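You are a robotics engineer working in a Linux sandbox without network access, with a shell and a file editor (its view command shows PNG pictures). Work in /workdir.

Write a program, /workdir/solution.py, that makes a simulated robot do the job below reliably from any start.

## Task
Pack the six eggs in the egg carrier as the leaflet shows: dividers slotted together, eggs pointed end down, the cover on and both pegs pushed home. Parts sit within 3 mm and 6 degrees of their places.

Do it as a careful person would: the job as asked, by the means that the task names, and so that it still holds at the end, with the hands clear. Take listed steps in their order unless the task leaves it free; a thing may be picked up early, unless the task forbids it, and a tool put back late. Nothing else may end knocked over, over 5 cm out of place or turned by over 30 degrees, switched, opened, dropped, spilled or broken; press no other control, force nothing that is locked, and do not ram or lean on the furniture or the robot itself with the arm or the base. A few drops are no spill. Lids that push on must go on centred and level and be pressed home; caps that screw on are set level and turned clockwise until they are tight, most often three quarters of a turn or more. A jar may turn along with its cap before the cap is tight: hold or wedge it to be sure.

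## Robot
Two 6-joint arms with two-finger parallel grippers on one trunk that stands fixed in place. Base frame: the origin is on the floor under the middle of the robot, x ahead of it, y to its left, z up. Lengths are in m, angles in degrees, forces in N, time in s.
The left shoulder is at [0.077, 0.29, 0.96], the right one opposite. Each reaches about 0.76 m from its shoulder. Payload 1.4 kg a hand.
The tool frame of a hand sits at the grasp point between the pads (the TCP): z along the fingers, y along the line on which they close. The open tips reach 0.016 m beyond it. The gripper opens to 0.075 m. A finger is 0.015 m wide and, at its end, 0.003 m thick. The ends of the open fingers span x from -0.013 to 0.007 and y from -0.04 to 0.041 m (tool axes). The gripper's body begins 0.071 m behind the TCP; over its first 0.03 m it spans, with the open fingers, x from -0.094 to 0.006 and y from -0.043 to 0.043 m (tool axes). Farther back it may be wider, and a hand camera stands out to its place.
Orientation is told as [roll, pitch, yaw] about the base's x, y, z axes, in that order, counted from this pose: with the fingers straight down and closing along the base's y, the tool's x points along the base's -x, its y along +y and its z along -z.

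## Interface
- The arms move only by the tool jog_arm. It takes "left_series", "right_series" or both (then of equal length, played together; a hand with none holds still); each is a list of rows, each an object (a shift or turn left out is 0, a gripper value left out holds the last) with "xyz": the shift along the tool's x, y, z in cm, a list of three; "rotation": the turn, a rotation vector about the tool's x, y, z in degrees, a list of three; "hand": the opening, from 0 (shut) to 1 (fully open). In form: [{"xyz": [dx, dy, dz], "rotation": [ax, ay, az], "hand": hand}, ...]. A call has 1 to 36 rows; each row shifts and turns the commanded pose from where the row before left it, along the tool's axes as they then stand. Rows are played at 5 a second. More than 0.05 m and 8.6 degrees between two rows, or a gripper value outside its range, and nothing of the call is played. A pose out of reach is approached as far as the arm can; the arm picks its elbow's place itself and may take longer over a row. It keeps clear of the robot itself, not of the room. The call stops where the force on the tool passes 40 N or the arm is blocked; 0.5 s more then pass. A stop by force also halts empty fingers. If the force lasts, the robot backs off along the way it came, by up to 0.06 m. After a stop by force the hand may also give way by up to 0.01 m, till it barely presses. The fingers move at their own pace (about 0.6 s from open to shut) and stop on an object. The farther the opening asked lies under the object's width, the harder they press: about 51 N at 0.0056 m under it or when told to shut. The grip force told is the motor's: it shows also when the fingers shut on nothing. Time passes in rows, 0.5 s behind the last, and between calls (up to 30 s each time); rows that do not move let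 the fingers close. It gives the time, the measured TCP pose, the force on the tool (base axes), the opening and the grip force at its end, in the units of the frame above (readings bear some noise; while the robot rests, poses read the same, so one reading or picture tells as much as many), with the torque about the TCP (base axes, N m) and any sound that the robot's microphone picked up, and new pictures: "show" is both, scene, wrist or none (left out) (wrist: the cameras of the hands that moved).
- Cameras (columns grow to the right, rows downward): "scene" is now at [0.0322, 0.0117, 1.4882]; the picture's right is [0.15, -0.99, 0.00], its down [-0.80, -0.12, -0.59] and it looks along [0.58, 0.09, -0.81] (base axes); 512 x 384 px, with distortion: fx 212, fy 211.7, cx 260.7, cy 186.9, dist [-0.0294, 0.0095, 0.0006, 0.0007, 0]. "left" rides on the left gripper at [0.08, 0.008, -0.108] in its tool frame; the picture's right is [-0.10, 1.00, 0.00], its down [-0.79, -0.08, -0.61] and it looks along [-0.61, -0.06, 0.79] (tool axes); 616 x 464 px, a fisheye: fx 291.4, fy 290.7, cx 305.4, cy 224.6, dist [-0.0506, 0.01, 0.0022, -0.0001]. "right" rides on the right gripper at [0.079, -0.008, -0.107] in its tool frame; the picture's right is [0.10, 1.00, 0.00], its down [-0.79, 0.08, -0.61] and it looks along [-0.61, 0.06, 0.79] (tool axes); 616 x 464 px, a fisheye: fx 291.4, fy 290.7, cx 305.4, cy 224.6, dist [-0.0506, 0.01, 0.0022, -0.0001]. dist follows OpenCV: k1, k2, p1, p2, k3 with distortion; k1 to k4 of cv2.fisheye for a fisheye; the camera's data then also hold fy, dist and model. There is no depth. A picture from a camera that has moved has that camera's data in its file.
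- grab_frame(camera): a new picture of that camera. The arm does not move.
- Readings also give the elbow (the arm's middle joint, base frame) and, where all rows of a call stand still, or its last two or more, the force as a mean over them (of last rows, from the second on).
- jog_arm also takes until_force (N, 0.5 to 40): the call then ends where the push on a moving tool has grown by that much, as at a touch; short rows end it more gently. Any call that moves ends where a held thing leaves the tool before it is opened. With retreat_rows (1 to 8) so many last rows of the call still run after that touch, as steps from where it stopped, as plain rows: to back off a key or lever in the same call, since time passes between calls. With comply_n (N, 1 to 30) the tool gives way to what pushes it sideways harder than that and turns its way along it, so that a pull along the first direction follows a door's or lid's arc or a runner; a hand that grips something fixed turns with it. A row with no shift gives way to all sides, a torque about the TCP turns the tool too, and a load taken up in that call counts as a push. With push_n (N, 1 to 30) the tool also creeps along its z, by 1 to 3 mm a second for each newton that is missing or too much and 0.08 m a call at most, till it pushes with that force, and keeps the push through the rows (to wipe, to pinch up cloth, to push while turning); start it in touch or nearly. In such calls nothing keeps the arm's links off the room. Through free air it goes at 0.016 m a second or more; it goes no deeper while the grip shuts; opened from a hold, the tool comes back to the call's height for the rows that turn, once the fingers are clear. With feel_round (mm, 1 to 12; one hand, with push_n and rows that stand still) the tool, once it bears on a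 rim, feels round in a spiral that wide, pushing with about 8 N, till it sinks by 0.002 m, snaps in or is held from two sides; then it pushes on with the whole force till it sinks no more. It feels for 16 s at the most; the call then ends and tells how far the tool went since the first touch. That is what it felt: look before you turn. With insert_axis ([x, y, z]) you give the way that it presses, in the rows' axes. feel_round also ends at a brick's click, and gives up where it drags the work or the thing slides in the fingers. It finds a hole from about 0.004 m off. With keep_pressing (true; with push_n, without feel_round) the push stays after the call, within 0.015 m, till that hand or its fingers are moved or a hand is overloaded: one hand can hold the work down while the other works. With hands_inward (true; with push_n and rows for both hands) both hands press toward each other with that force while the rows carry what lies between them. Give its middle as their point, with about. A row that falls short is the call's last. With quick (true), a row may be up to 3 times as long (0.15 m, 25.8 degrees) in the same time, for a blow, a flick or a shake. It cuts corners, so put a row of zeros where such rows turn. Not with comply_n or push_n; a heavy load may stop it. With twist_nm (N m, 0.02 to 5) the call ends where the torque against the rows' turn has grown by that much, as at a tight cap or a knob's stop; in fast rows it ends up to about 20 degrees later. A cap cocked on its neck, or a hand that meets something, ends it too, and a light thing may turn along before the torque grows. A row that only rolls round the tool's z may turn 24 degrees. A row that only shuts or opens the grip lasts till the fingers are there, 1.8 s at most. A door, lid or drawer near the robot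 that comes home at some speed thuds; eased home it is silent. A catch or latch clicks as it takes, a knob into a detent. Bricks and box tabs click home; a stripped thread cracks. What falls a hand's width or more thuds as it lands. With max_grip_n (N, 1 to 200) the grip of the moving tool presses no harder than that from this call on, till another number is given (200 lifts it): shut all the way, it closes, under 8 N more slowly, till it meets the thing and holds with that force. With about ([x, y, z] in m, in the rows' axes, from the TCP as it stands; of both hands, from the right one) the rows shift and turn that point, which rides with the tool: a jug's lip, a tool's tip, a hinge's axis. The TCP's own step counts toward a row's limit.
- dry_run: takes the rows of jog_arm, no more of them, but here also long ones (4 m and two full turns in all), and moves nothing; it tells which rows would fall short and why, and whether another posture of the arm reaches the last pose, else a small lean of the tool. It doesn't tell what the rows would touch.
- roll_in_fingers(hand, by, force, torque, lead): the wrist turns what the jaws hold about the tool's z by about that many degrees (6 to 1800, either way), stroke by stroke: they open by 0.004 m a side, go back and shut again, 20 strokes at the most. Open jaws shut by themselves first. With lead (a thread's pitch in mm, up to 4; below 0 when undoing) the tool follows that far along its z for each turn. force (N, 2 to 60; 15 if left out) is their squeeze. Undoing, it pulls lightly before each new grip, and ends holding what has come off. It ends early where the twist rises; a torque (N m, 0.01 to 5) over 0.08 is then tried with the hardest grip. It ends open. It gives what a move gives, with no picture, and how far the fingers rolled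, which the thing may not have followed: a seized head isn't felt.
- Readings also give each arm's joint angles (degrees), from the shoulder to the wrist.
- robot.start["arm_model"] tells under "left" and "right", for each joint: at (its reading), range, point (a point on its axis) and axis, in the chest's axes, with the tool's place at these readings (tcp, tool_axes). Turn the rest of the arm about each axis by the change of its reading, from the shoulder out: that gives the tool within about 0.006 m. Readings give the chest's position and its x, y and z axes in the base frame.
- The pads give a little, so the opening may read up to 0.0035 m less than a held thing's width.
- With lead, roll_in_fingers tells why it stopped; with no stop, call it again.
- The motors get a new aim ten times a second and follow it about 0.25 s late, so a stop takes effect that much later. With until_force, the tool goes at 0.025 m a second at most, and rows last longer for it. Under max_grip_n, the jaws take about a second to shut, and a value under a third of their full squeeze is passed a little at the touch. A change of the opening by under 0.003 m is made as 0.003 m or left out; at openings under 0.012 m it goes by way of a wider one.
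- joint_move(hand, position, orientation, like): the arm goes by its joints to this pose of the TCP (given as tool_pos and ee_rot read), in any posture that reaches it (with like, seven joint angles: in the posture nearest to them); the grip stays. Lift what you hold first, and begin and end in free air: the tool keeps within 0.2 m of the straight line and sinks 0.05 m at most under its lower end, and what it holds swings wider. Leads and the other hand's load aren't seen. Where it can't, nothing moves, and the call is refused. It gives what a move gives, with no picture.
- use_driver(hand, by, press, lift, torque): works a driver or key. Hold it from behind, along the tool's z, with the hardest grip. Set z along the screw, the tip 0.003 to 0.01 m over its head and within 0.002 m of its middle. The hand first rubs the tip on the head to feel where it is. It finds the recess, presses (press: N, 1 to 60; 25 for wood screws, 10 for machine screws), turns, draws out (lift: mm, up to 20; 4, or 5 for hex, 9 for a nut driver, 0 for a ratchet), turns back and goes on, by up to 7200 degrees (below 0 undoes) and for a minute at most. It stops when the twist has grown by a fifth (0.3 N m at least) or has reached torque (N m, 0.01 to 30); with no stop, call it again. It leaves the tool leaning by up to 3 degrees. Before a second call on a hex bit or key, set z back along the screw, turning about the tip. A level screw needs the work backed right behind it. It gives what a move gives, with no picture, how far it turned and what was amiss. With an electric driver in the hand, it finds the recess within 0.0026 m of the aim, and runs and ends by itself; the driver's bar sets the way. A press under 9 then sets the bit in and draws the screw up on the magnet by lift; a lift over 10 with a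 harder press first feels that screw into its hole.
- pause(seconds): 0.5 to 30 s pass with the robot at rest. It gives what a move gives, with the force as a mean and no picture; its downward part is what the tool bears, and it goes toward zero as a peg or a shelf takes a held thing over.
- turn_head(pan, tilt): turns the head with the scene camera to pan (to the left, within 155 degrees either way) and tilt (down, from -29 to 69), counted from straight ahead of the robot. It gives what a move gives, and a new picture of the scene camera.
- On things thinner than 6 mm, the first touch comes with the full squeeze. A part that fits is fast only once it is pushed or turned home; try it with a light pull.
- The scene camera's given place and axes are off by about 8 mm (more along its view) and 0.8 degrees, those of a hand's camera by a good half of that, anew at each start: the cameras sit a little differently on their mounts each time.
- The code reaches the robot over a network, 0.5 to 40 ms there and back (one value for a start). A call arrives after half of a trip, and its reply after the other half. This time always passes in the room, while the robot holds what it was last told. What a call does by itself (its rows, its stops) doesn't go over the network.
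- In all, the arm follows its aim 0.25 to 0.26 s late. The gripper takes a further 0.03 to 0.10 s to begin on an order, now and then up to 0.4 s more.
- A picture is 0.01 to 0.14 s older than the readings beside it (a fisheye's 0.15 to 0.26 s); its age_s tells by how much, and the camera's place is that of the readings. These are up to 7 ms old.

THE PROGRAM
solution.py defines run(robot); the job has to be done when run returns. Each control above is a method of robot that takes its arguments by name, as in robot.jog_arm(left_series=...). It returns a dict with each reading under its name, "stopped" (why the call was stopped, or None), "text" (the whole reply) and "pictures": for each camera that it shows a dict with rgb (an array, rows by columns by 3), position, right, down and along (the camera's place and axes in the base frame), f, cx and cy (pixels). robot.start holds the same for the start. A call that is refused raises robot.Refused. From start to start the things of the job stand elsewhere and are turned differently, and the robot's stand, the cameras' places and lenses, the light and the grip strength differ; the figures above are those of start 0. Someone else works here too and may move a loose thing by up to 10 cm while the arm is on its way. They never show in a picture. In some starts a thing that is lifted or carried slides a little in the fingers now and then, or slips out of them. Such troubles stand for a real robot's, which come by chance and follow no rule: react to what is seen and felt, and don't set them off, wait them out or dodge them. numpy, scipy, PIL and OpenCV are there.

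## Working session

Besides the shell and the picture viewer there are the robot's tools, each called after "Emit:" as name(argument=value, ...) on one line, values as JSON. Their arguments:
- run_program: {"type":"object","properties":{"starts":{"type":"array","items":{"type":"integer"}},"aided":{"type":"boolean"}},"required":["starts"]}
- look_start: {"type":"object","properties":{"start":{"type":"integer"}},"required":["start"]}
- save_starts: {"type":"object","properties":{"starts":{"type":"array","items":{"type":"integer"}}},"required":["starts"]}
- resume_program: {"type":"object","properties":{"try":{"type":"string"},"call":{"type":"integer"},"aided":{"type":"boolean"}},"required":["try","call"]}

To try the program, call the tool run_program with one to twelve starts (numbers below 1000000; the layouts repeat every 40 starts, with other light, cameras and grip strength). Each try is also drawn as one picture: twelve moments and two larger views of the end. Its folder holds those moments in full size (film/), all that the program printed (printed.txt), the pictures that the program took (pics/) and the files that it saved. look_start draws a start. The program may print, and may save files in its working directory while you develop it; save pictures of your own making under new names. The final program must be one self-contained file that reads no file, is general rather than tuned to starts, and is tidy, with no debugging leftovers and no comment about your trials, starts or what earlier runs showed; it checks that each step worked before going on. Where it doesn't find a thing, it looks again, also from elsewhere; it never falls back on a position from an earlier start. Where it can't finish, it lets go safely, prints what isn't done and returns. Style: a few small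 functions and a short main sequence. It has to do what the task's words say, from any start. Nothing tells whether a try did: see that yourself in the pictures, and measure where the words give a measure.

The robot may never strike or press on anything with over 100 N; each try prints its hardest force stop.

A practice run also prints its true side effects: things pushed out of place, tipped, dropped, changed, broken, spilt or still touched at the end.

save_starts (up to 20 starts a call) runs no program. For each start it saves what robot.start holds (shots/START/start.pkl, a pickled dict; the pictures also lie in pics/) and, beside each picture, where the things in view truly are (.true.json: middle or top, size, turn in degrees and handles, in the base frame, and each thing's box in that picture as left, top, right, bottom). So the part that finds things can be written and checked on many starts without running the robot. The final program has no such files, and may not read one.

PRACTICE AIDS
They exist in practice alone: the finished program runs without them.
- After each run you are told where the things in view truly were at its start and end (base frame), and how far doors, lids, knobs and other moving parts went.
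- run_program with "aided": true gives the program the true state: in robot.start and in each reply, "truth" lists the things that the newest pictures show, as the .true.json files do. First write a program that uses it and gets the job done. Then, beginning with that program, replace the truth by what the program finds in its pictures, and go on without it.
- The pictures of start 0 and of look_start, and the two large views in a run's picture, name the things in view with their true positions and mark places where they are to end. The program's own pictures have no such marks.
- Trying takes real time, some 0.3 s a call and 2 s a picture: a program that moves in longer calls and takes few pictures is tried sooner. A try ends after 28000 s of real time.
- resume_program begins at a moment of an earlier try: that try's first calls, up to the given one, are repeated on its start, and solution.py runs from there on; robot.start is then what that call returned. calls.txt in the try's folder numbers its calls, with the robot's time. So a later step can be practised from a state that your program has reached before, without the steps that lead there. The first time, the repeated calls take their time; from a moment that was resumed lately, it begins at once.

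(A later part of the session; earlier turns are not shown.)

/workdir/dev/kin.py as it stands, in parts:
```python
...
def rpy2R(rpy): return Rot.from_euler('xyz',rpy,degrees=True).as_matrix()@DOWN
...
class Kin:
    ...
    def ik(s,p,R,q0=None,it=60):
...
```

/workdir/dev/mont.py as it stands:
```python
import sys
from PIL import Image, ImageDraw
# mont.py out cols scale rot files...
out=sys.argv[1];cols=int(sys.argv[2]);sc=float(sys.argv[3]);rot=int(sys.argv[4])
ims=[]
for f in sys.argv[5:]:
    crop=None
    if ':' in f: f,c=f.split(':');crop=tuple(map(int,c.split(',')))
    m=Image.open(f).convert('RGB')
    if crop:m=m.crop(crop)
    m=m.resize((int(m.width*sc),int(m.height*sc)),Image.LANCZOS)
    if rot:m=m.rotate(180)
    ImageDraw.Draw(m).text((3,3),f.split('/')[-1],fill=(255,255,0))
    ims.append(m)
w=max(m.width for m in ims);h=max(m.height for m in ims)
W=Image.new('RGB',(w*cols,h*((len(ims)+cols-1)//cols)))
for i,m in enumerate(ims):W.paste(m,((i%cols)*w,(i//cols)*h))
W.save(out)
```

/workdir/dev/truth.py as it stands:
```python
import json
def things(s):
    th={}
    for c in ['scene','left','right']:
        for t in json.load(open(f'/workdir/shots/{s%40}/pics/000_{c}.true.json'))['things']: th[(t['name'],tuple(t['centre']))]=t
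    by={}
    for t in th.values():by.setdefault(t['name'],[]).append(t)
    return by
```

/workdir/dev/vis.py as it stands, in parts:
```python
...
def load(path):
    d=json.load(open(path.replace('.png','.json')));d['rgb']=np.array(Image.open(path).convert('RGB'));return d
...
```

```bash
cd /workdir; cat dev/meas1.py dev/meas2.py dev/meas6.py; cat shots/0/pics/000_scene.true.json | head -c 2500; ls runs/005_start22/pics | head -80
```

```text
from vis import *
import pickle
P0=dict(ox=.103,oy=.07,H=.045,ix=.093,iy=.062,F=.022,hr=.016,px=.062,py=.031,pw=.014,pt=.102,pc=.096,ptw=.009,hw=.0075,h0=.078,h1=.086,HB=.012,pi=.093,po=.103)
def line(a,b,n): 
    t=(np.arange(n)+.5)[:,None]/n;a=np.array(a,float);b=np.array(b,float);return a+(b-a)*t,np.tile((b-a)/np.linalg.norm(b-a),(n,1))
def model(p):
    g=type('g',(),p);E=[];
    for s in(1,-1):
        E.append(line((-g.ox,s*g.oy,g.H),(g.ox,s*g.oy,g.H),40));E.append(line((-g.ox,s*g.oy,0),(g.ox,s*g.oy,0),30))
        E.append(line((s*g.ox,-g.oy,0),(s*g.ox,g.oy,0),20))
        for a,b in((-.09,-.04),(-.022,.022),(.04,.09)):
            E.append(line((a,s*g.iy,g.H),(b,s*g.iy,g.H),10));E.append(line((a,s*g.iy,g.F),(b,s*g.iy,g.F),10))
        for t in(1,-1):
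            E.append(line((s*g.ox,t*.016,g.H),(s*g.ox,t*g.oy,g.H),10));E.append(line((s*g.ix,t*.016,g.H),(s*g.ix,t*.06,g.H),10));E.append(line((s*g.ix,t*.01,g.F),(s*g.ix,t*.06,g.F),10))
            E.append(line((s*g.ox,t*g.oy,0),(s*g.ox,t*g.oy,g.H),8))
            for x in(g.pi,g.po):
                E.append(line((s*x,t*g.pw,g.H+.002),(s*x,t*g.pw,g.pc),10));E.append(line((s*x,t*g.pw,g.pc),(s*x,t*g.ptw,g.pt),3))
                E.append(line((s*x,t*g.hw,g.h0),(s*x,t*g.hw,g.h1),3))
        for x in(g.pi,g.po):
            E.append(line((s*x,-g.ptw,g.pt),(s*x,g.ptw,g.pt),5))
            for z in(g.h0,g.h1):E.append(line((s*x,-g.hw,z),(s*x,g.hw,z),5))
        for i in(-1,0,1):
            a=np.arange(24)*np.pi/12
            for z in(g.F,g.HB):
                E.append((np.c_[i*g.px+g.hr*np.cos(a),s*g.py+g.hr*np.sin(a),z+0*a],np.c_[-np.sin(a),np.cos(a),0*a]))
    return np.concatenate([e[0] for e in E]),np.concatenate([e[1] for e in E])
def visible(p,P,c):
    g=type('g',(),p);B=[]
    for s in(1,-1):
        B+=[((-g.ox,s*g.iy,0),(g.ox,s*g.oy,g.H)),((s*g.ix,-g.oy,0),(s*g.ox,g.oy,g.H)),((s*g.pi,-g.pw,0),(s*g.po,g.pw,g.h0)),((s*g.pi,-g.pw,g.h1),(s*g.po,g.pw,g.pc)),((s*g.pi,-g.ptw,g.h1),(s*g.po,g.ptw,g.pt))]
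        for t in(1,-1):B.append(((s*g.pi,t*g.hw,0),(s*g.po,t*g.pw,g.pc)))
    B.append(((-g.ox,-g.oy,0),(g.ox,g.oy,g.HB)))
    B=np.array(B);lo=B.min(1)+2e-4;hi=B.max(1)-2e-4
    d=(c-P)[:,None];t0=(lo-P[:,None])/d;t1=(hi-P[:,None])/d
    a=np.minimum(t0,t1).max(2);b=np.maximum(t0,t1).min(2)
    v=~((a<b)&(b>0)).any(1)
    low=np.abs(P[:,2]-g.HB)<1e-6
    Q=P+(c-P)*((g.F-P[:,2])/(c[2]-P[:,2]))[:,None]
    cx=np.round(P[:,0]/g.px)*g.px;cy=np.sign(P[:,1])*g.py
    v&=~low|(np.hypot(Q[:,0]-cx,Q[:,1]-cy)<g.hr-.002)
    return v
def free(uv):
    return (uv[:,1]>3)&(uv[:,1]<185)&(np.hypot(uv[:,0]-305,uv[:,1]-225)<295)
def match(pic,M,P,D,W):
    uv=pic.proj(ap(M,P));t=pic.proj(ap(M,P+1e-4*D))-uv;t/=np.linalg.norm(t,axis=1)[:,None];n=np.c_[-t[:,1],t[:,0]]
    s=np.arange(-W-1,W+1.01,.5)
    pr=sum(pic.samp(uv[:,None]+s[None,:,None]*n[:,None]+k*t[:,None]) for k in(-1,0,1))/3
    g=np.linalg.norm(pr[:,2:]-pr[:,:-2],axis=2);s=s[1:-1]
    pk=(g[:,1:-1]>=g[:,2:])&(g[:,1:-1]>g[:,:-2])
    sc=np.where(pk,np.minimum(g[:,1:-1],.2)*np.exp(-.5*(s[1:-1]/(W*.7))**2),0);i=sc.argmax(1)+1;r=np.arange(len(P))
    a,b,c=g[r,i-1],g[r,i],g[r,i+1];off=s[i]+.5*.5*(a-c)/np.minimum(a-2*b+c,-1e-6)
    ok=(sc.max(1)>0)&(b>.04)
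    return uv+off[:,None]*n,n,ok
def D6(x): return T(rv(x[3:]),x[:3])
if __name__=='__main__':
    d='/workdir/runs/005_start22/pics/'
    names=['027_right','031_right','038_left','041_left','045_left','049_left','052_left','056_left']
    pics=[Pic(load(d+n+'.png')) for n in names]
    O=T(Rz(-139),(0.358,.151,.74));ims=[]
    P,D=model(P0)
    for pic in pics:
        M=inv(pic.T)@O;v=visible(P0,P,inv(M)[:3,3])
        ims.append(show(pic,pic.proj(ap(M,P[v])),sc=1.4,crop=(0,0,616,260)))
    sheet(ims,2,'/workdir/pics/m.png')
from meas1 import *
def pnp(pic,M,X,UV):
    f=lambda x:np.r_[(pic.proj(ap(D6(x)@M,X))-UV).ravel(),x*10]
    return D6(least_squares(f,np.zeros(6)).x)@M
def dts(pic):
    gx=cv2.Sobel(pic.L,cv2.CV_32F,1,0)/8;gy=cv2.Sobel(pic.L,cv2.CV_32F,0,1)/8
    a=(gx*gx).sum(2);b=(gx*gy).sum(2);c=(gy*gy).sum(2)
    ang=.5*np.arctan2(2*b,a-c);mag=np.sqrt(.5*(a+c+np.hypot(a-c,2*b)))
    e=cv2.Canny((2000*mag*np.cos(ang)).astype(np.int16),(2000*mag*np.sin(ang)).astype(np.int16),50,90,L2gradient=True)>0
    out=[]
    for k in range(12):
        m=e&(np.abs(np.sin(ang-k*np.pi/12))<.3)
        out.append(cv2.distanceTransform((~m).astype(np.uint8),cv2.DIST_L2,3))
    return np.array(out)
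def coarse(pic,M,P,D,r=36):
    S=np.exp(-.5*(dts(pic)/2.5)**2);S=np.pad(S,((0,0),(r,r),(r,r)));res=[]
    c=ap(M,P).mean(0);u=c/np.linalg.norm(c)
    for sc in(.9,.95,1,1.05,1.1):
        for ro in(-6,-3,0,3,6):
            M1=T(rv(u*np.radians(ro)),c*(sc-1))@M
            uv=pic.proj(ap(M1,P));t=pic.proj(ap(M1,P+1e-4*D))-uv
            k=np.round(np.arctan2(t[:,0],-t[:,1])/(np.pi/12)).astype(int)%12
            ok=(uv[:,0]>0)&(uv[:,0]<615)&(uv[:,1]>0)&(uv[:,1]<230)
            A=sum(S[kk,y:y+2*r+1,x:x+2*r+1] for kk,(x,y) in zip(k[ok],np.round(uv[ok]).astype(int)))
            y,x=np.unravel_index(A.argmax(),A.shape)
            res.append((A.max(),pnp(pic,M1,P[ok][::8],uv[ok][::8]+[x-r,y-r])))
    return sorted(res,key=lambda a:-a[0])
def refine(pic,M,p,Ws=(6,4,3,2,2)):
    P,D=model(p)
    for W in Ws:
        v=visible(p,P,inv(M)[:3,3])&free(pic.proj(ap(M,P)))
        q,n,ok=match(pic,M,P[v],D[v],W);X=P[v][ok];q=q[ok];n=n[ok]
        f=lambda x:((pic.proj(ap(D6(x)@M,X))-q)*n).sum(1)
        r=least_squares(f,np.zeros(6),loss='cauchy',f_scale=W/4,x_scale=.01);M=D6(r.x)@M
    return (np.abs(r.fun)<.7).sum()/v.sum(),M
if __name__=='__main__':
    d='/workdir/runs/005_start22/pics/'
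    names=['027_right','031_right','038_left','041_left','045_left','049_left','052_left','056_left']
    pics=[Pic(load(d+n+'.png')) for n in names]
    O=T(Rz(-139),(0.358,.151,.74));p=dict(P0);Ms=[]
    def init(pic):
        P,D=model(p);M=inv(pic.T)@O;v=visible(p,P,inv(M)[:3,3])
        return max((refine(pic,m,p) for s,m in coarse(pic,M,P[v],D[v])[:5]),key=lambda a:a[0])
    keys=[k for k in p if k not in('ox',)]
    for rnd in range(3):
        r=[init(pic) for pic in pics];Ms=[a[1] for a in r];print([round(a[0],2) for a in r])
        for W in(5,4,3,3,2,2):
            P,D=model(p);obs=[]
            for pic,M in zip(pics,Ms):
                v=np.flatnonzero(visible(p,P,inv(M)[:3,3])&free(pic.proj(ap(M,P))))
                q,n,ok=match(pic,M,P[v],D[v],W);obs.append((v[ok],q[ok],n[ok]))
            def f(x):
                pp=dict(p);pp.update({k:p[k]+x[i] for i,k in enumerate(keys)});P,_=model(pp);y=x[len(keys):].reshape(-1,6)
                return np.concatenate([((pic.proj(ap(D6(yy)@M,P[v]))-q)*n).sum(1) for pic,M,yy,(v,q,n) in zip(pics,Ms,y,obs)]+[x[:len(keys)]*100])
            r=least_squares(f,np.zeros(len(keys)+6*len(pics)),loss='cauchy',f_scale=W/4,x_scale=.01,max_nfev=15)
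            p.update({k:p[k]+r.x[i] for i,k in enumerate(keys)});Ms=[D6(y)@M for y,M in zip(r.x[len(keys):].reshape(-1,6),Ms)]
        print({k:round(float(v)*1000,1) for k,v in p.items()},np.median(np.abs(r.fun)))
    P,D=model(p);ims=[]
    for pic,M in zip(pics,Ms):
        v=visible(p,P,inv(M)[:3,3]);ims.append(show(pic,pic.proj(ap(M,P[v])),sc=1.4,crop=(0,0,616,260)))
        C=O@inv(M);print((C[:3,3]-pic.T[:3,3])*1000,np.degrees(Rot.from_matrix(C[:3,:3]@pic.T[:3,:3].T).as_rotvec()))
    sheet(ims,2,'/workdir/pics/m.png');pickle.dump((p,Ms),open('car22.pkl','wb'))
from meas3 import *
def peg(g):
    a=-.025;b=.025;h=a+g.hl
    B=[((a,-g.hw,0),(h,g.hw,g.ht)),((h,-g.sw,0),(b-g.tl,g.sw,g.st)),((h,-g.tw,0),(b,g.tw,g.tt))]
    E=rect(a,h,-g.hw,g.hw,g.ht)+rect(a,h,-g.hw,g.hw,0)+[((x,y,0),(x,y,g.ht)) for x in(a,h) for y in(-g.hw,g.hw)]
    for z,zt in((0,0),(g.st,g.tt)):E+=poly([(h,-g.sw,z),(b-g.tl,-g.sw,z),(b,-g.tw,zt),(b,g.tw,zt),(b-g.tl,g.sw,z),(h,g.sw,z)])
    return E,B
import meas3
class W:pass
pics=[corrected(n) for n in['012_right','016_right','020_right','023_right']]
Oa=T(Rz(103),(.411,-.219,.74));Ob=T(Rz(-166),(.505,-.024,.74))
for sgn in (0,180):
  for pic,O in zip(pics,(Oa,Oa,Ob,Ob)):
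    print(sgn,pic.proj(ap(inv(pic.T)@O@T(Rz(sgn)),[[.02,0,0]])))
for pic,O in zip(pics,(Oa,Oa,Ob,Ob)):
    pic.T=inv(O@T(Rz(180)))@pic.T
    L=pic.L;red=cv2.GaussianBlur((pic.rgb[...,0].astype(np.float32)-1.2*pic.rgb[...,1])/60,(0,0),.7);pic.L=np.dstack([red,red*0,L[...,0]*.3]).astype(np.float32)
bundle(peg,dict(hl=.016,hw=.007,ht=.02,sw=.006,st=.008,tl=.007,tw=.0035,tt=.007),[],pics,np.eye(4),step=.0015,sc=5,crop=None,pw=20)
pic=corrected('004_right');C=pic.T
e=pic.rgb.astype(float);m=cv2.GaussianBlur((e[...,0]-1.3*e[...,1]),(0,0),1)>5
n,lab=cv2.connectedComponents(m.astype(np.uint8));m=lab==lab[90,312]
cs=cv2.findContours(m.astype(np.uint8),0,1)[0][0][:,0].astype(float)
def egg(x,t,a):
    z=.028*(1-np.cos(t));r=.0215*np.sin(t)**x[4]*(1-x[3]*np.cos(t));r*=.0215/r.max()
    return np.stack([r[:,None]*np.cos(a),r[:,None]*np.sin(a),z[:,None]+0*a],-1).reshape(-1,3)+x[:3]
t=np.linspace(0.01,np.pi-.01,90);a=np.linspace(0,2*np.pi,90)
def f(x):
    uv=pic.proj(ap(inv(C),egg(x,t,a))).astype(np.float32);h=cv2.convexHull(uv)
    return np.array([cv2.pointPolygonTest(h,tuple(c),True) for c in cs])
r=least_squares(f,[.419,-.053,.74,.1,1],diff_step=1e-3,x_scale=[.01,.01,.01,.1,.1],loss='soft_l1');print(r.x,np.abs(r.fun).mean())
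P=egg(r.x,t,a[:1])-r.x[:3];print((P[::5,[2,0]]*1000).round(1).tolist())
{"time_s": 0.0, "things": [{"name": "egg carrier", "centre": [0.507, 0.103, 0.791], "size": [0.206, 0.14, 0.102], "yaw": 50.0, "tilt": 0, "foot_top_z": [0.74, 0.842], "box": [241, 168, 291, 226]}, {"name": "long divider", "centre": [0.56, 0.39, 0.76], "size": [0.184, 0.003, 0.024], "yaw": -90.0, "tilt": 0, "foot_top_z": [0.748, 0.771], "box": [176, 176, 213, 183]}, {"name": "short divider", "centre": [0.61, 0.39, 0.76], "size": [0.122, 0.003, 0.024], "yaw": -90.0, "tilt": 0, "foot_top_z": [0.748, 0.771], "box": [189, 168, 214, 174]}, {"name": "short divider", "centre": [0.66, 0.39, 0.76], "size": [0.122, 0.003, 0.024], "yaw": -90.0, "tilt": 0, "foot_top_z": [0.748, 0.771]}, {"name": "brown egg", "centre": [0.397, -0.125, 0.774], "size": [0.043, 0.043, 0.056], "yaw": -90.0, "tilt": 0, "foot_top_z": [0.746, 0.802], "box": [312, 220, 325, 232]}, {"name": "brown egg", "centre": [0.472, -0.125, 0.774], "size": [0.043, 0.043, 0.056], "yaw": -90.0, "tilt": 0, "foot_top_z": [0.746, 0.802], "box": [312, 202, 324, 214]}, {"name": "brown egg", "centre": [0.397, -0.2, 0.774], "size": [0.043, 0.043, 0.056], "yaw": -90.0, "tilt": 0, "foot_top_z": [0.746, 0.802], "box": [333, 222, 346, 235]}, {"name": "brown egg", "centre": [0.472, -0.2, 0.774], "size": [0.043, 0.043, 0.056], "yaw": -90.0, "tilt": 0, "foot_top_z": [0.746, 0.802]}, {"name": "brown egg", "centre": [0.397, -0.275, 0.774], "size": [0.043, 0.043, 0.056], "yaw": -90.0, "tilt": 0, "foot_top_z": [0.746, 0.802], "box": [355, 225, 369, 237]}, {"name": "brown egg", "centre": [0.472, -0.275, 0.774], "size": [0.043, 0.043, 0.056], "yaw": -90.0, "tilt": 0, "foot_top_z": [0.746, 0.802], "box": [352, 207, 365, 219]}, {"name": "carrier cover", "centre": [0.416, 0.412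, 0.768], "size": [0.252, 0.14, 0.056], "yaw": -94.0, "tilt": 0, "foot_top_z": [0.74, 0.796], "box": [141, 186, 210, 230]}, {"name": "locking peg", "centre": [0.74, -0.022, 0.75], "size": [0.05, 0.014, 0.02], "yaw": -47.0, "tilt": 0, "foot_top_z": [0.74, 0.76], "box": [288, 155, 299, 163]}, {"name": "locking peg", "centre": [0.579, -0.261, 0.75], "size": [0.05, 0.014, 0.02], "yaw": -110.0, "tilt": 0, "foot_top_z": [0.74, 0.76]}]}000_left.json
000_left.png
000_right.json
000_right.png
000_scene.json
000_scene.png
004_right.json
004_right.png
008_right.json
008_right.png
012_right.json
012_right.png
016_right.json
016_right.png
020_right.json
020_right.png
023_right.json
023_right.png
027_right.json
027_right.png
031_right.json
031_right.png
038_left.json
038_left.png
041_left.json
041_left.png
045_left.json
045_left.png
049_left.json
049_left.png
052_left.json
052_left.png
056_left.json
056_left.png
060_left.json
060_left.png
064_left.json
064_left.png
068_left.json
068_left.png
072_left.json
072_left.png
075_left.json
075_left.png
079_left.json
079_left.png
083_left.json
083_left.png
085_right.json
085_right.png
086_left.json
086_left.png
087_right.json
087_right.png
088_left.json
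088_left.png
089_right.json
089_right.png
091_left.json
091_left.png
```

```bash
cd /workdir; python3 dev/mont.py pics/m.png 3 1.0 1 runs/005_start22/pics/{004_right,012_right,027_right,041_left,064_left,072_left}.png; python3 - <<'E'
import sys;sys.path.insert(0,'dev')
from truth import things
import numpy as np
for s in range(40):
    t=things(s);c=t['egg carrier'][0];v=t['carrier cover'][0]
    p=c['centre'];print(s,'car %.2f %.2f y%4d rL %.2f rR %.2f'%(p[0],p[1],c['yaw'],np.hypot(p[0]-.06,p[1]-.3),np.hypot(p[0]-.06,p[1]+.3)),'| cov %.2f %.2f'%tuple(v['centre'][:2]),'| rack %.2f %.2f'%tuple(t['long divider'][0]['centre'][:2]),'| pegs',' '.join('%.2f'%np.hypot(g['centre'][0]-.06,g['centre'][1]+.3) for g in t['locking peg']))
E
```

```text
0 car 0.51 0.10 y  50 rL 0.49 rR 0.60 | cov 0.42 0.41 | rack 0.56 0.39 | pegs 0.73 0.52
1 car 0.53 0.18 y-123 rL 0.49 rR 0.68 | cov 0.39 0.48 | rack 0.51 0.49 | pegs 0.63 0.47
2 car 0.48 0.17 y-172 rL 0.44 rR 0.63 | cov 0.32 0.43 | rack 0.46 0.44 | pegs 0.49 0.42
3 car 0.40 -0.03 y -21 rL 0.47 rR 0.43 | cov 0.32 0.40 | rack 0.46 0.29 | pegs 0.55 0.40
4 car 0.55 0.16 y -52 rL 0.51 rR 0.67 | cov 0.41 0.43 | rack 0.56 0.44 | pegs 0.65 0.57
5 car 0.49 0.03 y 169 rL 0.51 rR 0.55 | cov 0.44 0.29 | rack 0.56 0.34 | pegs 0.52 0.53
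6 car 0.55 0.06 y-145 rL 0.55 rR 0.61 | cov 0.44 0.43 | rack 0.56 0.39 | pegs 0.53 0.51
7 car 0.49 0.09 y  74 rL 0.48 rR 0.58 | cov 0.39 0.46 | rack 0.51 0.39 | pegs 0.64 0.57
8 car 0.47 0.04 y-162 rL 0.48 rR 0.53 | cov 0.34 0.33 | rack 0.46 0.39 | pegs 0.43 0.48
9 car 0.46 0.08 y  52 rL 0.46 rR 0.55 | cov 0.37 0.38 | rack 0.51 0.34 | pegs 0.48 0.50
10 car 0.53 0.04 y 130 rL 0.53 rR 0.58 | cov 0.37 0.35 | rack 0.51 0.34 | pegs 0.48 0.56
11 car 0.54 0.12 y  73 rL 0.51 rR 0.64 | cov 0.41 0.39 | rack 0.56 0.44 | pegs 0.49 0.67
12 car 0.45 0.16 y-108 rL 0.41 rR 0.60 | cov 0.38 0.45 | rack 0.51 0.44 | pegs 0.58 0.54
13 car 0.55 0.13 y  44 rL 0.52 rR 0.66 | cov 0.41 0.44 | rack 0.56 0.44 | pegs 0.66 0.54
14 car 0.40 0.10 y 177 rL 0.40 rR 0.53 | cov 0.29 0.51 | rack 0.41 0.44 | pegs 0.42 0.38
15 car 0.40 0.01 y -76 rL 0.44 rR 0.46 | cov 0.35 0.38 | rack 0.46 0.29 | pegs 0.51 0.50
16 car 0.48 0.18 y  35 rL 0.44 rR 0.64 | cov 0.33 0.50 | rack 0.46 0.49 | pegs 0.50 0.53
17 car 0.46 -0.00 y-118 rL 0.50 rR 0.49 | cov 0.32 0.32 | rack 0.46 0.29 | pegs 0.47 0.47
18 car 0.49 0.13 y   5 rL 0.46 rR 0.61 | cov 0.34 0.41 | rack 0.46 0.44 | pegs 0.49 0.40
19 car 0.36 0.17 y  31 rL 0.33 rR 0.56 | cov 0.27 0.47 | rack 0.41 0.49 | pegs 0.49 0.44
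20 car 0.57 0.04 y-164 rL 0.57 rR 0.61 | cov 0.41 0.29 | rack 0.56 0.34 | pegs 0.67 0.50
21 car 0.57 0.04 y-174 rL 0.58 rR 0.61 | cov 0.45 0.29 | rack 0.56 0.34 | pegs 0.51 0.49
22 car 0.36 0.15 y-139 rL 0.33 rR 0.54 | cov 0.29 0.43 | rack 0.41 0.44 | pegs 0.52 0.36
23 car 0.47 0.03 y 158 rL 0.49 rR 0.52 | cov 0.37 0.32 | rack 0.51 0.34 | pegs 0.50 0.45
24 car 0.50 0.08 y  13 rL 0.49 rR 0.59 | cov 0.43 0.42 | rack 0.56 0.39 | pegs 0.56 0.59
25 car 0.40 0.04 y   5 rL 0.42 rR 0.48 | cov 0.33 0.31 | rack 0.46 0.34 | pegs 0.43 0.44
26 car 0.42 0.18 y -86 rL 0.38 rR 0.60 | cov 0.31 0.51 | rack 0.46 0.44 | pegs 0.57 0.51
27 car 0.31 0.03 y -11 rL 0.37 rR 0.41 | cov 0.29 0.30 | rack 0.41 0.34 | pegs 0.40 0.36
28 car 0.42 0.08 y -13 rL 0.42 rR 0.53 | cov 0.39 0.37 | rack 0.51 0.34 | pegs 0.45 0.44
29 car 0.53 0.16 y -44 rL 0.49 rR 0.66 | cov 0.42 0.47 | rack 0.56 0.44 | pegs 0.53 0.63
30 car 0.48 0.05 y  34 rL 0.49 rR 0.55 | cov 0.37 0.33 | rack 0.51 0.39 | pegs 0.59 0.45
31 car 0.47 0.20 y-164 rL 0.42 rR 0.64 | cov 0.34 0.45 | rack 0.46 0.44 | pegs 0.58 0.49
32 car 0.40 0.05 y-137 rL 0.43 rR 0.49 | cov 0.26 0.34 | rack 0.41 0.34 | pegs 0.47 0.40
33 car 0.46 0.17 y -38 rL 0.42 rR 0.61 | cov 0.32 0.48 | rack 0.46 0.44 | pegs 0.51 0.48
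34 car 0.45 -0.04 y-118 rL 0.52 rR 0.46 | cov 0.37 0.28 | rack 0.51 0.29 | pegs 0.55 0.51
35 car 0.39 0.09 y 159 rL 0.39 rR 0.51 | cov 0.33 0.49 | rack 0.46 0.39 | pegs 0.51 0.52
36 car 0.48 0.02 y  36 rL 0.50 rR 0.53 | cov 0.41 0.32 | rack 0.56 0.34 | pegs 0.66 0.54
37 car 0.54 0.17 y   7 rL 0.50 rR 0.67 | cov 0.43 0.48 | rack 0.56 0.44 | pegs 0.68 0.58
38 car 0.51 0.23 y-138 rL 0.45 rR 0.70 | cov 0.33 0.53 | rack 0.46 0.49 | pegs 0.62 0.44
39 car 0.45 0.17 y  89 rL 0.41 rR 0.62 | cov 0.34 0.48 | rack 0.46 0.44 | pegs 0.48 0.59
```

View /workdir/pics/m.png

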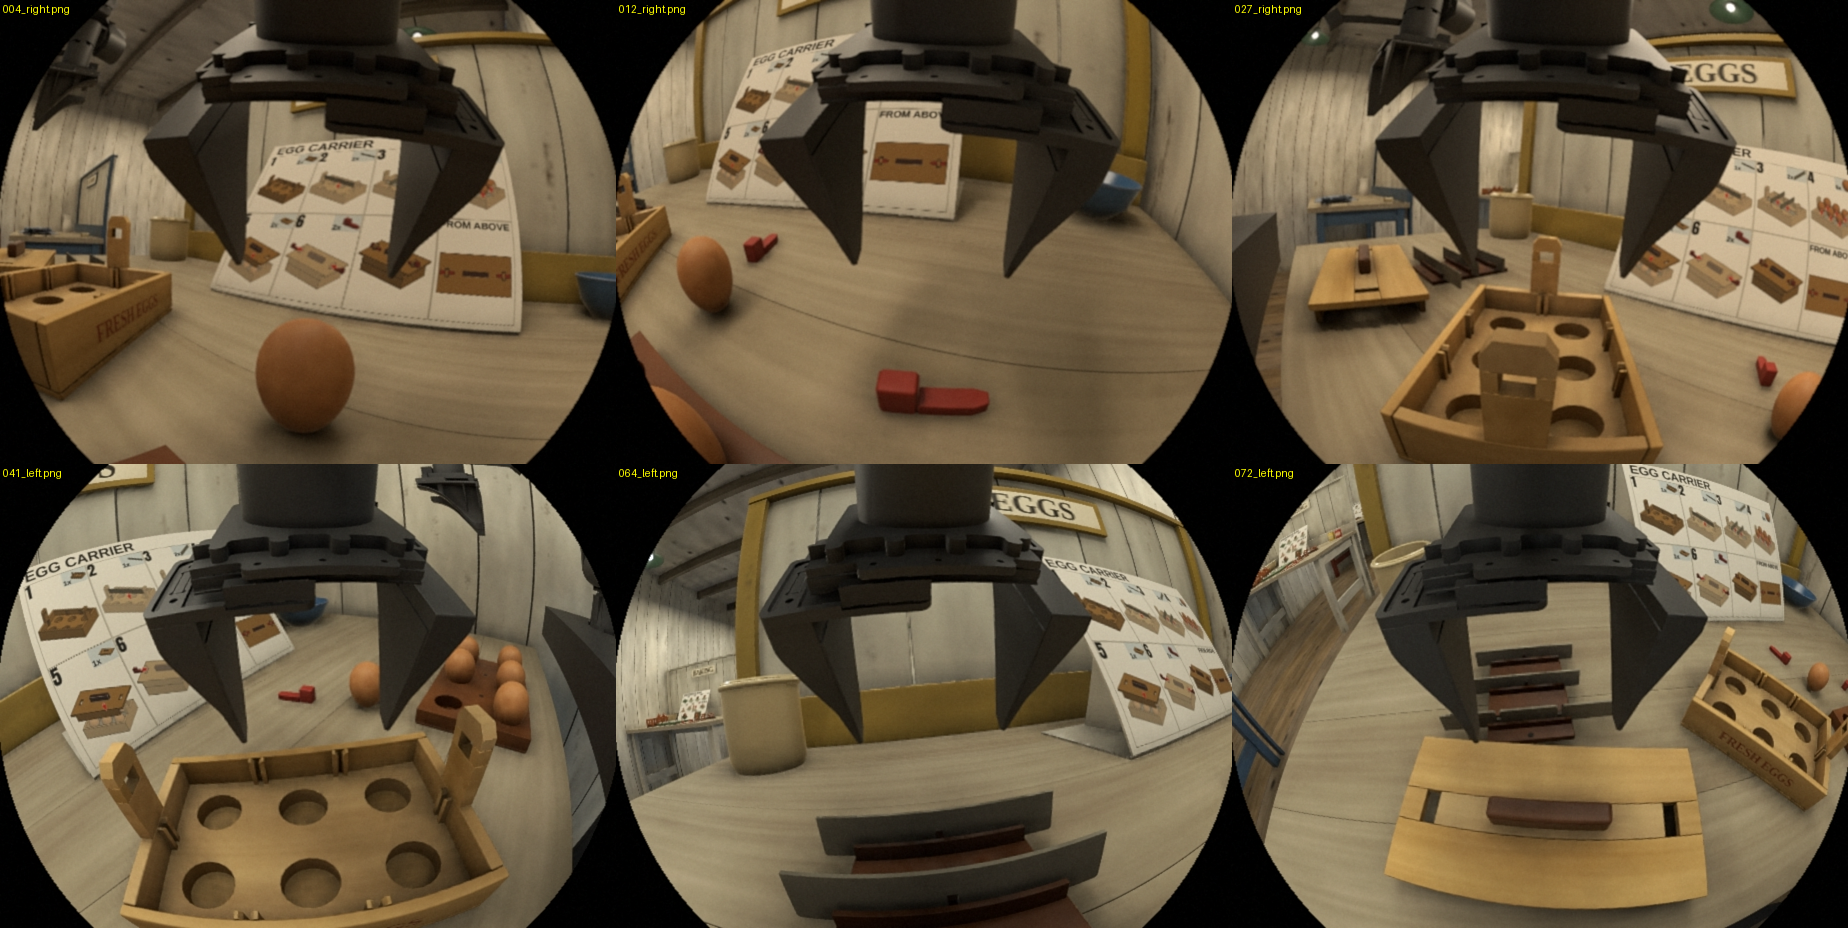

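```bash
cd /workdir/dev; cat > an3.py <<'E'
import pickle,numpy as np
from kin import *
np.set_printoptions(precision=2,suppress=True,linewidth=200)
st,LOG=pickle.load(open('/workdir/runs/006_start27/log.pkl','rb'))
for side in('left','right'):
    k=Kin(st,side)
    print(side,st['arm_model'][side])
    for j in range(6):
        rows=[]
        for tag,s,p,R,d in LOG:
            if s==side and tag=='j%d'%j:
                qr=np.delete(d[s+'_joint angles'],2)
                qc,e=k.ik(p,R,qr);qm,e=k.ik(np.array(d[s+'_tool_pos']),rpy2R(d[s+'_ee_rot']),qr)
                rows.append((qc[j],qm[j],qr[j]))
        r=np.array(rows);print(j,'cmd',r[:,0]-r[0,0]);print('  mea',r[:,1]-r[0,0]);
    for tag,s,p,R,d in LOG:
        if s==side and tag in('view','dir'):
            qr=np.delete(d[s+'_joint angles'],2)
            qc,e=k.ik(p,R,qr);qm,e=k.ik(np.array(d[s+'_tool_pos']),rpy2R(d[s+'_ee_rot']),qr)
            print(tag,qc.round(0),qm-qc,qm-qr)
E
python3 an3.py
```

```text
left {'at': [42.86, 14.67, 0.0, 90.74, 74.55, 90.28, 42.78], 'range': [[-148.0, 173.0], [-88.0, 118.0], [0.0, 0.0], [2.0, 175.0], [-88.0, 88.0], [2.0, 178.0], [-118.0, 118.0]], 'point': [[0.06, 0.3, -0.0409], [0.0746, 0.2864, 0.0], [0.0746, 0.2864, 0.0], [0.1236, 0.2409, 0.2554], [0.3085, 0.0694, 0.2482], [0.3375, 0.0425, 0.1742], [0.3087, 0.0695, 0.1389]], 'axis': [[0.0, 0.0, -1.0], [0.6802, 0.733, 0.0], [0.0, 0.0, 0.0], [0.6802, 0.733, 0.0], [0.6802, 0.733, 0.0], [0.733, -0.6802, 0.0008], [-0.004, -0.0031, 1.0]], 'slides': [False, False, False, False, False, False, False], 'tcp': [0.2652, 0.0699, 0.0077], 'tool_axes': [[-1.0, 0.0015, -0.004], [0.0014, 1.0, 0.0031], [0.004, 0.0031, -1.0]]}
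0 cmd [ 0.    0.25  0.5   0.75  1.    1.25  1.5   1.25  1.    0.75  0.5   0.25  0.   -0.25 -0.5  -0.75 -1.   -1.25 -1.5  -0.  ]
  mea [ 0.07  0.27  0.37  0.65  0.91  1.03  1.17  1.17  1.06  0.86  0.59  0.38 -0.01 -0.08 -0.37 -0.68 -0.83 -1.13 -1.27 -0.11]
1 cmd [ 0.    0.25  0.5   0.75  1.    1.25  1.5   1.25  1.    0.75  0.5   0.25 -0.   -0.25 -0.5  -0.75 -1.   -1.25 -1.5  -0.  ]
  mea [ 0.09  0.07  0.07  0.35  0.34  0.76  0.86  0.86  0.91  0.91  0.79  0.8  -0.02  0.04  0.01 -0.18 -0.18 -1.18 -1.25 -0.64]
2 cmd [ 0.    0.25  0.5   0.75  1.    1.25  1.5   1.25  1.    0.75  0.5   0.25  0.   -0.25 -0.5  -0.75 -1.   -1.25 -1.5   0.  ]
  mea [ 0.3   0.34  0.95  1.17  1.15  1.19  1.28  1.26  0.97  0.74  0.32  0.38  0.11  0.11 -0.33 -0.29 -0.52 -1.   -1.02  0.2 ]
3 cmd [ 0.    0.25  0.5   0.75  1.    1.26  1.5   1.26  1.    0.75  0.5   0.25  0.   -0.24 -0.5  -0.75 -1.   -1.24 -1.5   0.  ]
  mea [-0.4  -0.27  0.16  0.36  0.37  1.18  1.17  1.15  0.81  0.44  0.54  0.34  0.28 -0.15 -0.24 -0.74 -0.69 -1.1  -1.19  0.08]
4 cmd [ 0.    0.25  0.5   0.75  1.    1.25  1.5   1.25  1.    0.75  0.5   0.25  0.   -0.25 -0.5  -0.75 -1.   -1.25 -1.5   0.  ]
  mea [ 0.04  0.04  0.35  0.67  0.75  0.96  1.03  1.05  1.06  0.86  0.84  0.34  0.45 -0.05 -0.06 -0.45 -0.97 -0.83 -1.24 -0.17]
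5 cmd [ 0.    0.25  0.5   0.75  1.    1.25  1.5   1.25  1.    0.75  0.5   0.25  0.   -0.25 -0.5  -0.75 -1.   -1.25 -1.5   0.  ]
  mea [-0.21 -0.21 -0.11  0.08  0.55  0.8   0.76  0.7   0.71  0.7   0.47  0.43  0.2  -0.07 -0.34 -0.67 -0.85 -1.09 -1.29 -0.4 ]
view [ 28.   5. 112.  47.  66. -12.] [-0.13  0.16 -0.79  0.54  0.26  0.37] [ 0.07  0.    0.   -0.02  0.01  0.03]
view [ 48.   2. 117.  36.  87. -10.] [-0.18  0.18 -0.32  0.3  -0.34 -0.27] [ 0.07  0.05 -0.   -0.03 -0.01  0.07]
view [ 37.  10. 106.  50.  82.  38.] [ 0.14 -0.03  0.04 -0.16  0.37 -0.31] [ 0.02 -0.02  0.09  0.02  0.02 -0.04]
view [49. 33. 81. 62. 89. -4.] [-0.15 -0.35  0.51 -0.63 -0.29  0.12] [-0.05 -0.03  0.07 -0.09 -0.01 -0.03]
view [ 49.  11. 104.  57.  90.  49.] [-0.4   0.11  0.18 -0.3  -0.31 -0.75] [ 0.07 -0.05  0.11 -0.07  0.08  0.06]
view [49. 25. 86. 66. 91.  7.] [-0.2  -0.45  0.67 -0.56 -0.27  0.12] [ 0.06 -0.04  0.08 -0.05 -0.03  0.05]
view [37. 28. 85. 66. 90. 68.] [-0.07 -0.25 -0.17  0.21  0.04 -0.59] [-0.03 -0.03  0.13  0.01 -0.05 -0.03]
view [ 29.  10. 108.  48.  71.  20.] [-0.08  0.37 -0.1   0.08  0.13 -0.03] [ 0.02 -0.05  0.16 -0.12 -0.01  0.1 ]
view [ 75.   9. 114.  49. 115. -47.] [-0.04  0.12  0.19 -0.19 -0.24  0.04] [ 0.    0.01  0.02 -0.08 -0.02  0.07]
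view [ 50.  25.  89.  67.  90. -35.] [ 0.37 -0.4   0.75 -0.49  0.41  0.04] [-0.03 -0.03  0.06  0.03 -0.02  0.07]
view [ 52.  14. 103.  57.  93. -33.] [ 0.13  0.53 -0.32 -0.06 -0.21  0.07] [-0.08  0.02 -0.06  0.07 -0.06 -0.03]
view [ 64.  19. 104.  51. 103. -45.] [-0.14 -0.43  0.16 -0.16 -0.16  0.18] [-0.04  0.07 -0.03 -0.09  0.05 -0.01]
view [ 66.  10. 112.  51. 109. -65.] [-0.23  0.23  0.24 -0.24 -0.39  0.08] [ 0.04  0.04  0.   -0.01  0.04  0.05]
view [ 44.  -1. 126.  35.  74. -77.] [-0.26  0.04 -0.08  0.27  0.01 -0.41] [-0.   -0.05  0.05  0.    0.09  0.06]
dir [49. 21. 99. 50. 91.  4.] [-0.08  0.46  0.06 -0.22 -0.1  -0.47] [ 0.    0.03 -0.02  0.01  0.   -0.04]
dir [49. 21. 99. 50. 91.  4.] [-0.22 -0.4   0.79 -0.67  0.14 -0.42] [-0.04  0.07  0.01  0.06  0.05  0.01]
dir [49. 21. 99. 50. 91.  4.] [-0.46 -0.52  0.81 -0.69 -0.03 -0.85] [-0.07  0.05  0.04 -0.06 -0.02 -0.12]
dir [49. 21. 99. 50. 91.  4.] [ 0.2   0.26 -0.09  0.24  0.17  0.01] [-0.01 -0.07  0.03 -0.02  0.07  0.03]
dir [49. 21. 99. 50. 91.  4.] [-0.01 -0.67  0.18 -0.11  0.1  -0.21] [-0.02 -0.09  0.11 -0.07  0.01  0.01]
dir [49. 21. 99. 50. 91.  4.] [ 0.08  0.17  0.79 -0.46  0.13 -0.21] [-0.03  0.05  0.02 -0.02  0.03  0.02]
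right {'at': [15.21, 12.3, 0.0, 93.77, 73.99, 89.82, 15.37], 'range': [[-148.0, 173.0], [-88.0, 118.0], [0.0, 0.0], [2.0, 175.0], [-88.0, 88.0], [2.0, 178.0], [-118.0, 118.0]], 'point': [[0.06, -0.3, -0.0409], [0.0793, -0.2947, 0.0], [0.0793, -0.2947, 0.0], [0.1336, -0.28, 0.2579], [0.3768, -0.2139, 0.2478], [0.4148, -0.2035, 0.1737], [0.3766, -0.2138, 0.1385]], 'axis': [[0.0, 0.0, 1.0], [-0.2623, 0.965, 0.0], [0.0, 0.0, 0.0], [-0.2623, 0.965, 0.0], [-0.2623, 0.965, 0.0], [-0.965, -0.2623, 0.001], [-0.0018, 0.0029, -1.0]], 'slides': [False, False, False, False, False, False, False], 'tcp': [0.3324, -0.2133, 0.0076], 'tool_axes': [[-1.0, 0.0028, 0.0018], [0.0029, 1.0, 0.0029], [-0.0018, 0.0029, -1.0]]}
0 cmd [ 0.    0.25  0.5   0.75  1.    1.25  1.5   1.25  1.    0.75  0.5   0.25  0.   -0.25 -0.5  -0.75 -1.   -1.25 -1.5   0.  ]
  mea [-0.11  0.07  0.23  0.57  0.89  1.11  1.44  1.34  1.09  1.02  0.7   0.47  0.1  -0.03 -0.31 -0.47 -0.79 -0.92 -1.28 -0.15]
1 cmd [ 0.    0.25  0.5   0.75  1.    1.25  1.5   1.25  1.    0.75  0.5   0.25  0.   -0.25 -0.5  -0.75 -1.   -1.25 -1.5  -0.  ]
  mea [ 0.28  0.37  0.29  0.73  0.79  1.2   1.16  1.26  1.31  1.1   1.12  0.79  0.79  0.69  0.46  0.07 -0.34 -0.45 -0.84 -0.51]
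2 cmd [ 0.    0.25  0.5   0.75  1.    1.25  1.5   1.25  1.    0.75  0.5   0.25 -0.   -0.25 -0.5  -0.75 -1.   -1.25 -1.5  -0.  ]
  mea [-0.25 -0.06  0.28  0.51  0.75  1.35  1.13  0.85  0.57  0.55  0.16  0.14  0.13 -0.08 -0.9  -1.02 -1.21 -1.33 -1.49 -0.55]
3 cmd [ 0.    0.25  0.5   0.75  1.    1.25  1.5   1.25  1.    0.75  0.5   0.25  0.   -0.25 -0.5  -0.75 -1.   -1.25 -1.5   0.  ]
  mea [ 0.57  0.5   0.94  0.97  1.58  1.61  2.15  1.72  1.78  1.1   1.35  0.62  0.73  0.69  0.02  0.02 -0.   -0.82 -0.83  0.06]
4 cmd [ 0.    0.25  0.5   0.75  1.    1.25  1.5   1.25  1.    0.75  0.5   0.25  0.   -0.25 -0.5  -0.75 -1.   -1.25 -1.5  -0.  ]
  mea [ 0.1   0.09  0.35  0.49  0.99  0.96  1.35  1.37  1.1   1.1   0.59  0.59  0.09  0.22 -0.31 -0.29 -0.79 -0.68 -1.22 -0.13]
5 cmd [ 0.    0.25  0.5   0.75  1.    1.25  1.5   1.25  1.    0.75  0.5   0.25  0.   -0.25 -0.5  -0.75 -1.   -1.25 -1.5  -0.  ]
  mea [ 0.07  0.07  0.44  0.57  0.69  1.08  1.4   1.39  1.33  0.92  0.79  0.69  0.35  0.06 -0.21 -0.6  -0.57 -0.89 -1.24 -0.34]
view [52. 36. 76. 65. 89. 21.] [ 0.14 -0.19  0.22 -0.37 -0.19  0.11] [-0.01  0.08  0.03  0.02  0.    0.06]
view [ 48.  21.  96.  53.  82. -24.] [ 0.12  0.62 -0.39  0.29  0.1  -0.13] [ 0.02 -0.01  0.15 -0.09  0.02 -0.  ]
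view [ 59.  23.  84.  63. 103.  42.] [-0.02 -0.3   0.32 -0.19  0.05 -0.19] [-0.01 -0.04  0.01 -0.02  0.02  0.04]
view [52. 34. 73. 72. 91. 50.] [ 0.15 -0.28  0.31 -0.18  0.1  -0.13] [ 0.07  0.05  0.    0.02 -0.01  0.03]
view [49. 19. 95. 55. 93. 71.] [ 0.13  0.38 -0.24  0.22 -0.08 -0.17] [ 0.05  0.    0.07 -0.08 -0.01  0.03]
view [ 48.  11. 113.  32.  80. -11.] [ 0.16  0.4  -0.3   0.4   0.28 -0.08] [ 0.04 -0.01  0.03 -0.06  0.09  0.02]
view [51. 43. 64. 71. 92. 30.] [-0.07 -0.72  0.86 -0.3   0.1  -0.27] [-0.02 -0.11  0.11 -0.11 -0.02  0.04]
view [40. 21. 95. 55. 75. 30.] [ 0.4   0.76 -0.67  0.36  0.55 -0.02] [-0.02 -0.06  0.07 -0.1   0.07  0.04]
view [ 47.  18.  98.  53.  77. -43.] [-0.1   0.83 -0.68  0.31  0.06  0.28] [ 0.06 -0.04  0.02 -0.03  0.08  0.08]
view [ 52.  22. 101.  46. 100.  82.] [-0.14 -0.41  0.16  0.29 -0.24 -0.26] [ 0.02 -0.    0.1  -0.05  0.   -0.02]
view [ 57.  29.  81.  62.  87. -39.] [ 0.04  0.02  0.31 -0.04  0.41  0.32] [-0.05  0.02  0.01  0.05 -0.03  0.04]
view [ 68.  20.  92.  60.  99. -61.] [-0.18  0.38 -0.35  0.36 -0.47  0.24] [ 0.02  0.01  0.01 -0.06  0.06  0.11]
view [ 57.  31.  87.  57.  92. -30.] [ 0.22 -0.15 -0.3   0.28  0.33 -0.21] [ 0.06 -0.04  0.07  0.    0.04 -0.03]
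view [ 46.  -0. 125.  27.  83.  23.] [ 0.2   0.51 -0.56  0.5   0.07 -0.15] [ 0.06  0.   -0.1   0.02 -0.01 -0.01]
dir [54. 29. 87. 54. 92.  9.] [-0.07  0.44 -0.19  0.48  0.17 -0.15] [ 0.03  0.01  0.09 -0.05 -0.02  0.02]
dir [54. 29. 87. 54. 92.  9.] [ 0.28 -0.01 -0.45  0.31  0.36  0.18] [-0.02 -0.03  0.03 -0.03 -0.03 -0.06]
dir [54. 29. 87. 54. 92.  9.] [ 0.3   0.93 -0.83  0.57  0.42  0.12] [ 0.   -0.1   0.15 -0.06 -0.07 -0.01]
dir [54. 29. 87. 54. 92.  9.] [-0.03 -0.35  0.24 -0.13  0.42 -0.14] [ 0.07 -0.07  0.11 -0.06  0.03  0.03]
dir [54. 29. 87. 54. 92.  9.] [-0.05  0.05 -0.64  0.25  0.35 -0.06] [ 0.05 -0.08  0.13 -0.19 -0.04  0.01]
dir [54. 29. 87. 54. 92.  9.] [-0.11  0.75 -0.02  0.03  0.37 -0.09] [-0.01  0.03  0.06 -0.   -0.02  0.07]
```

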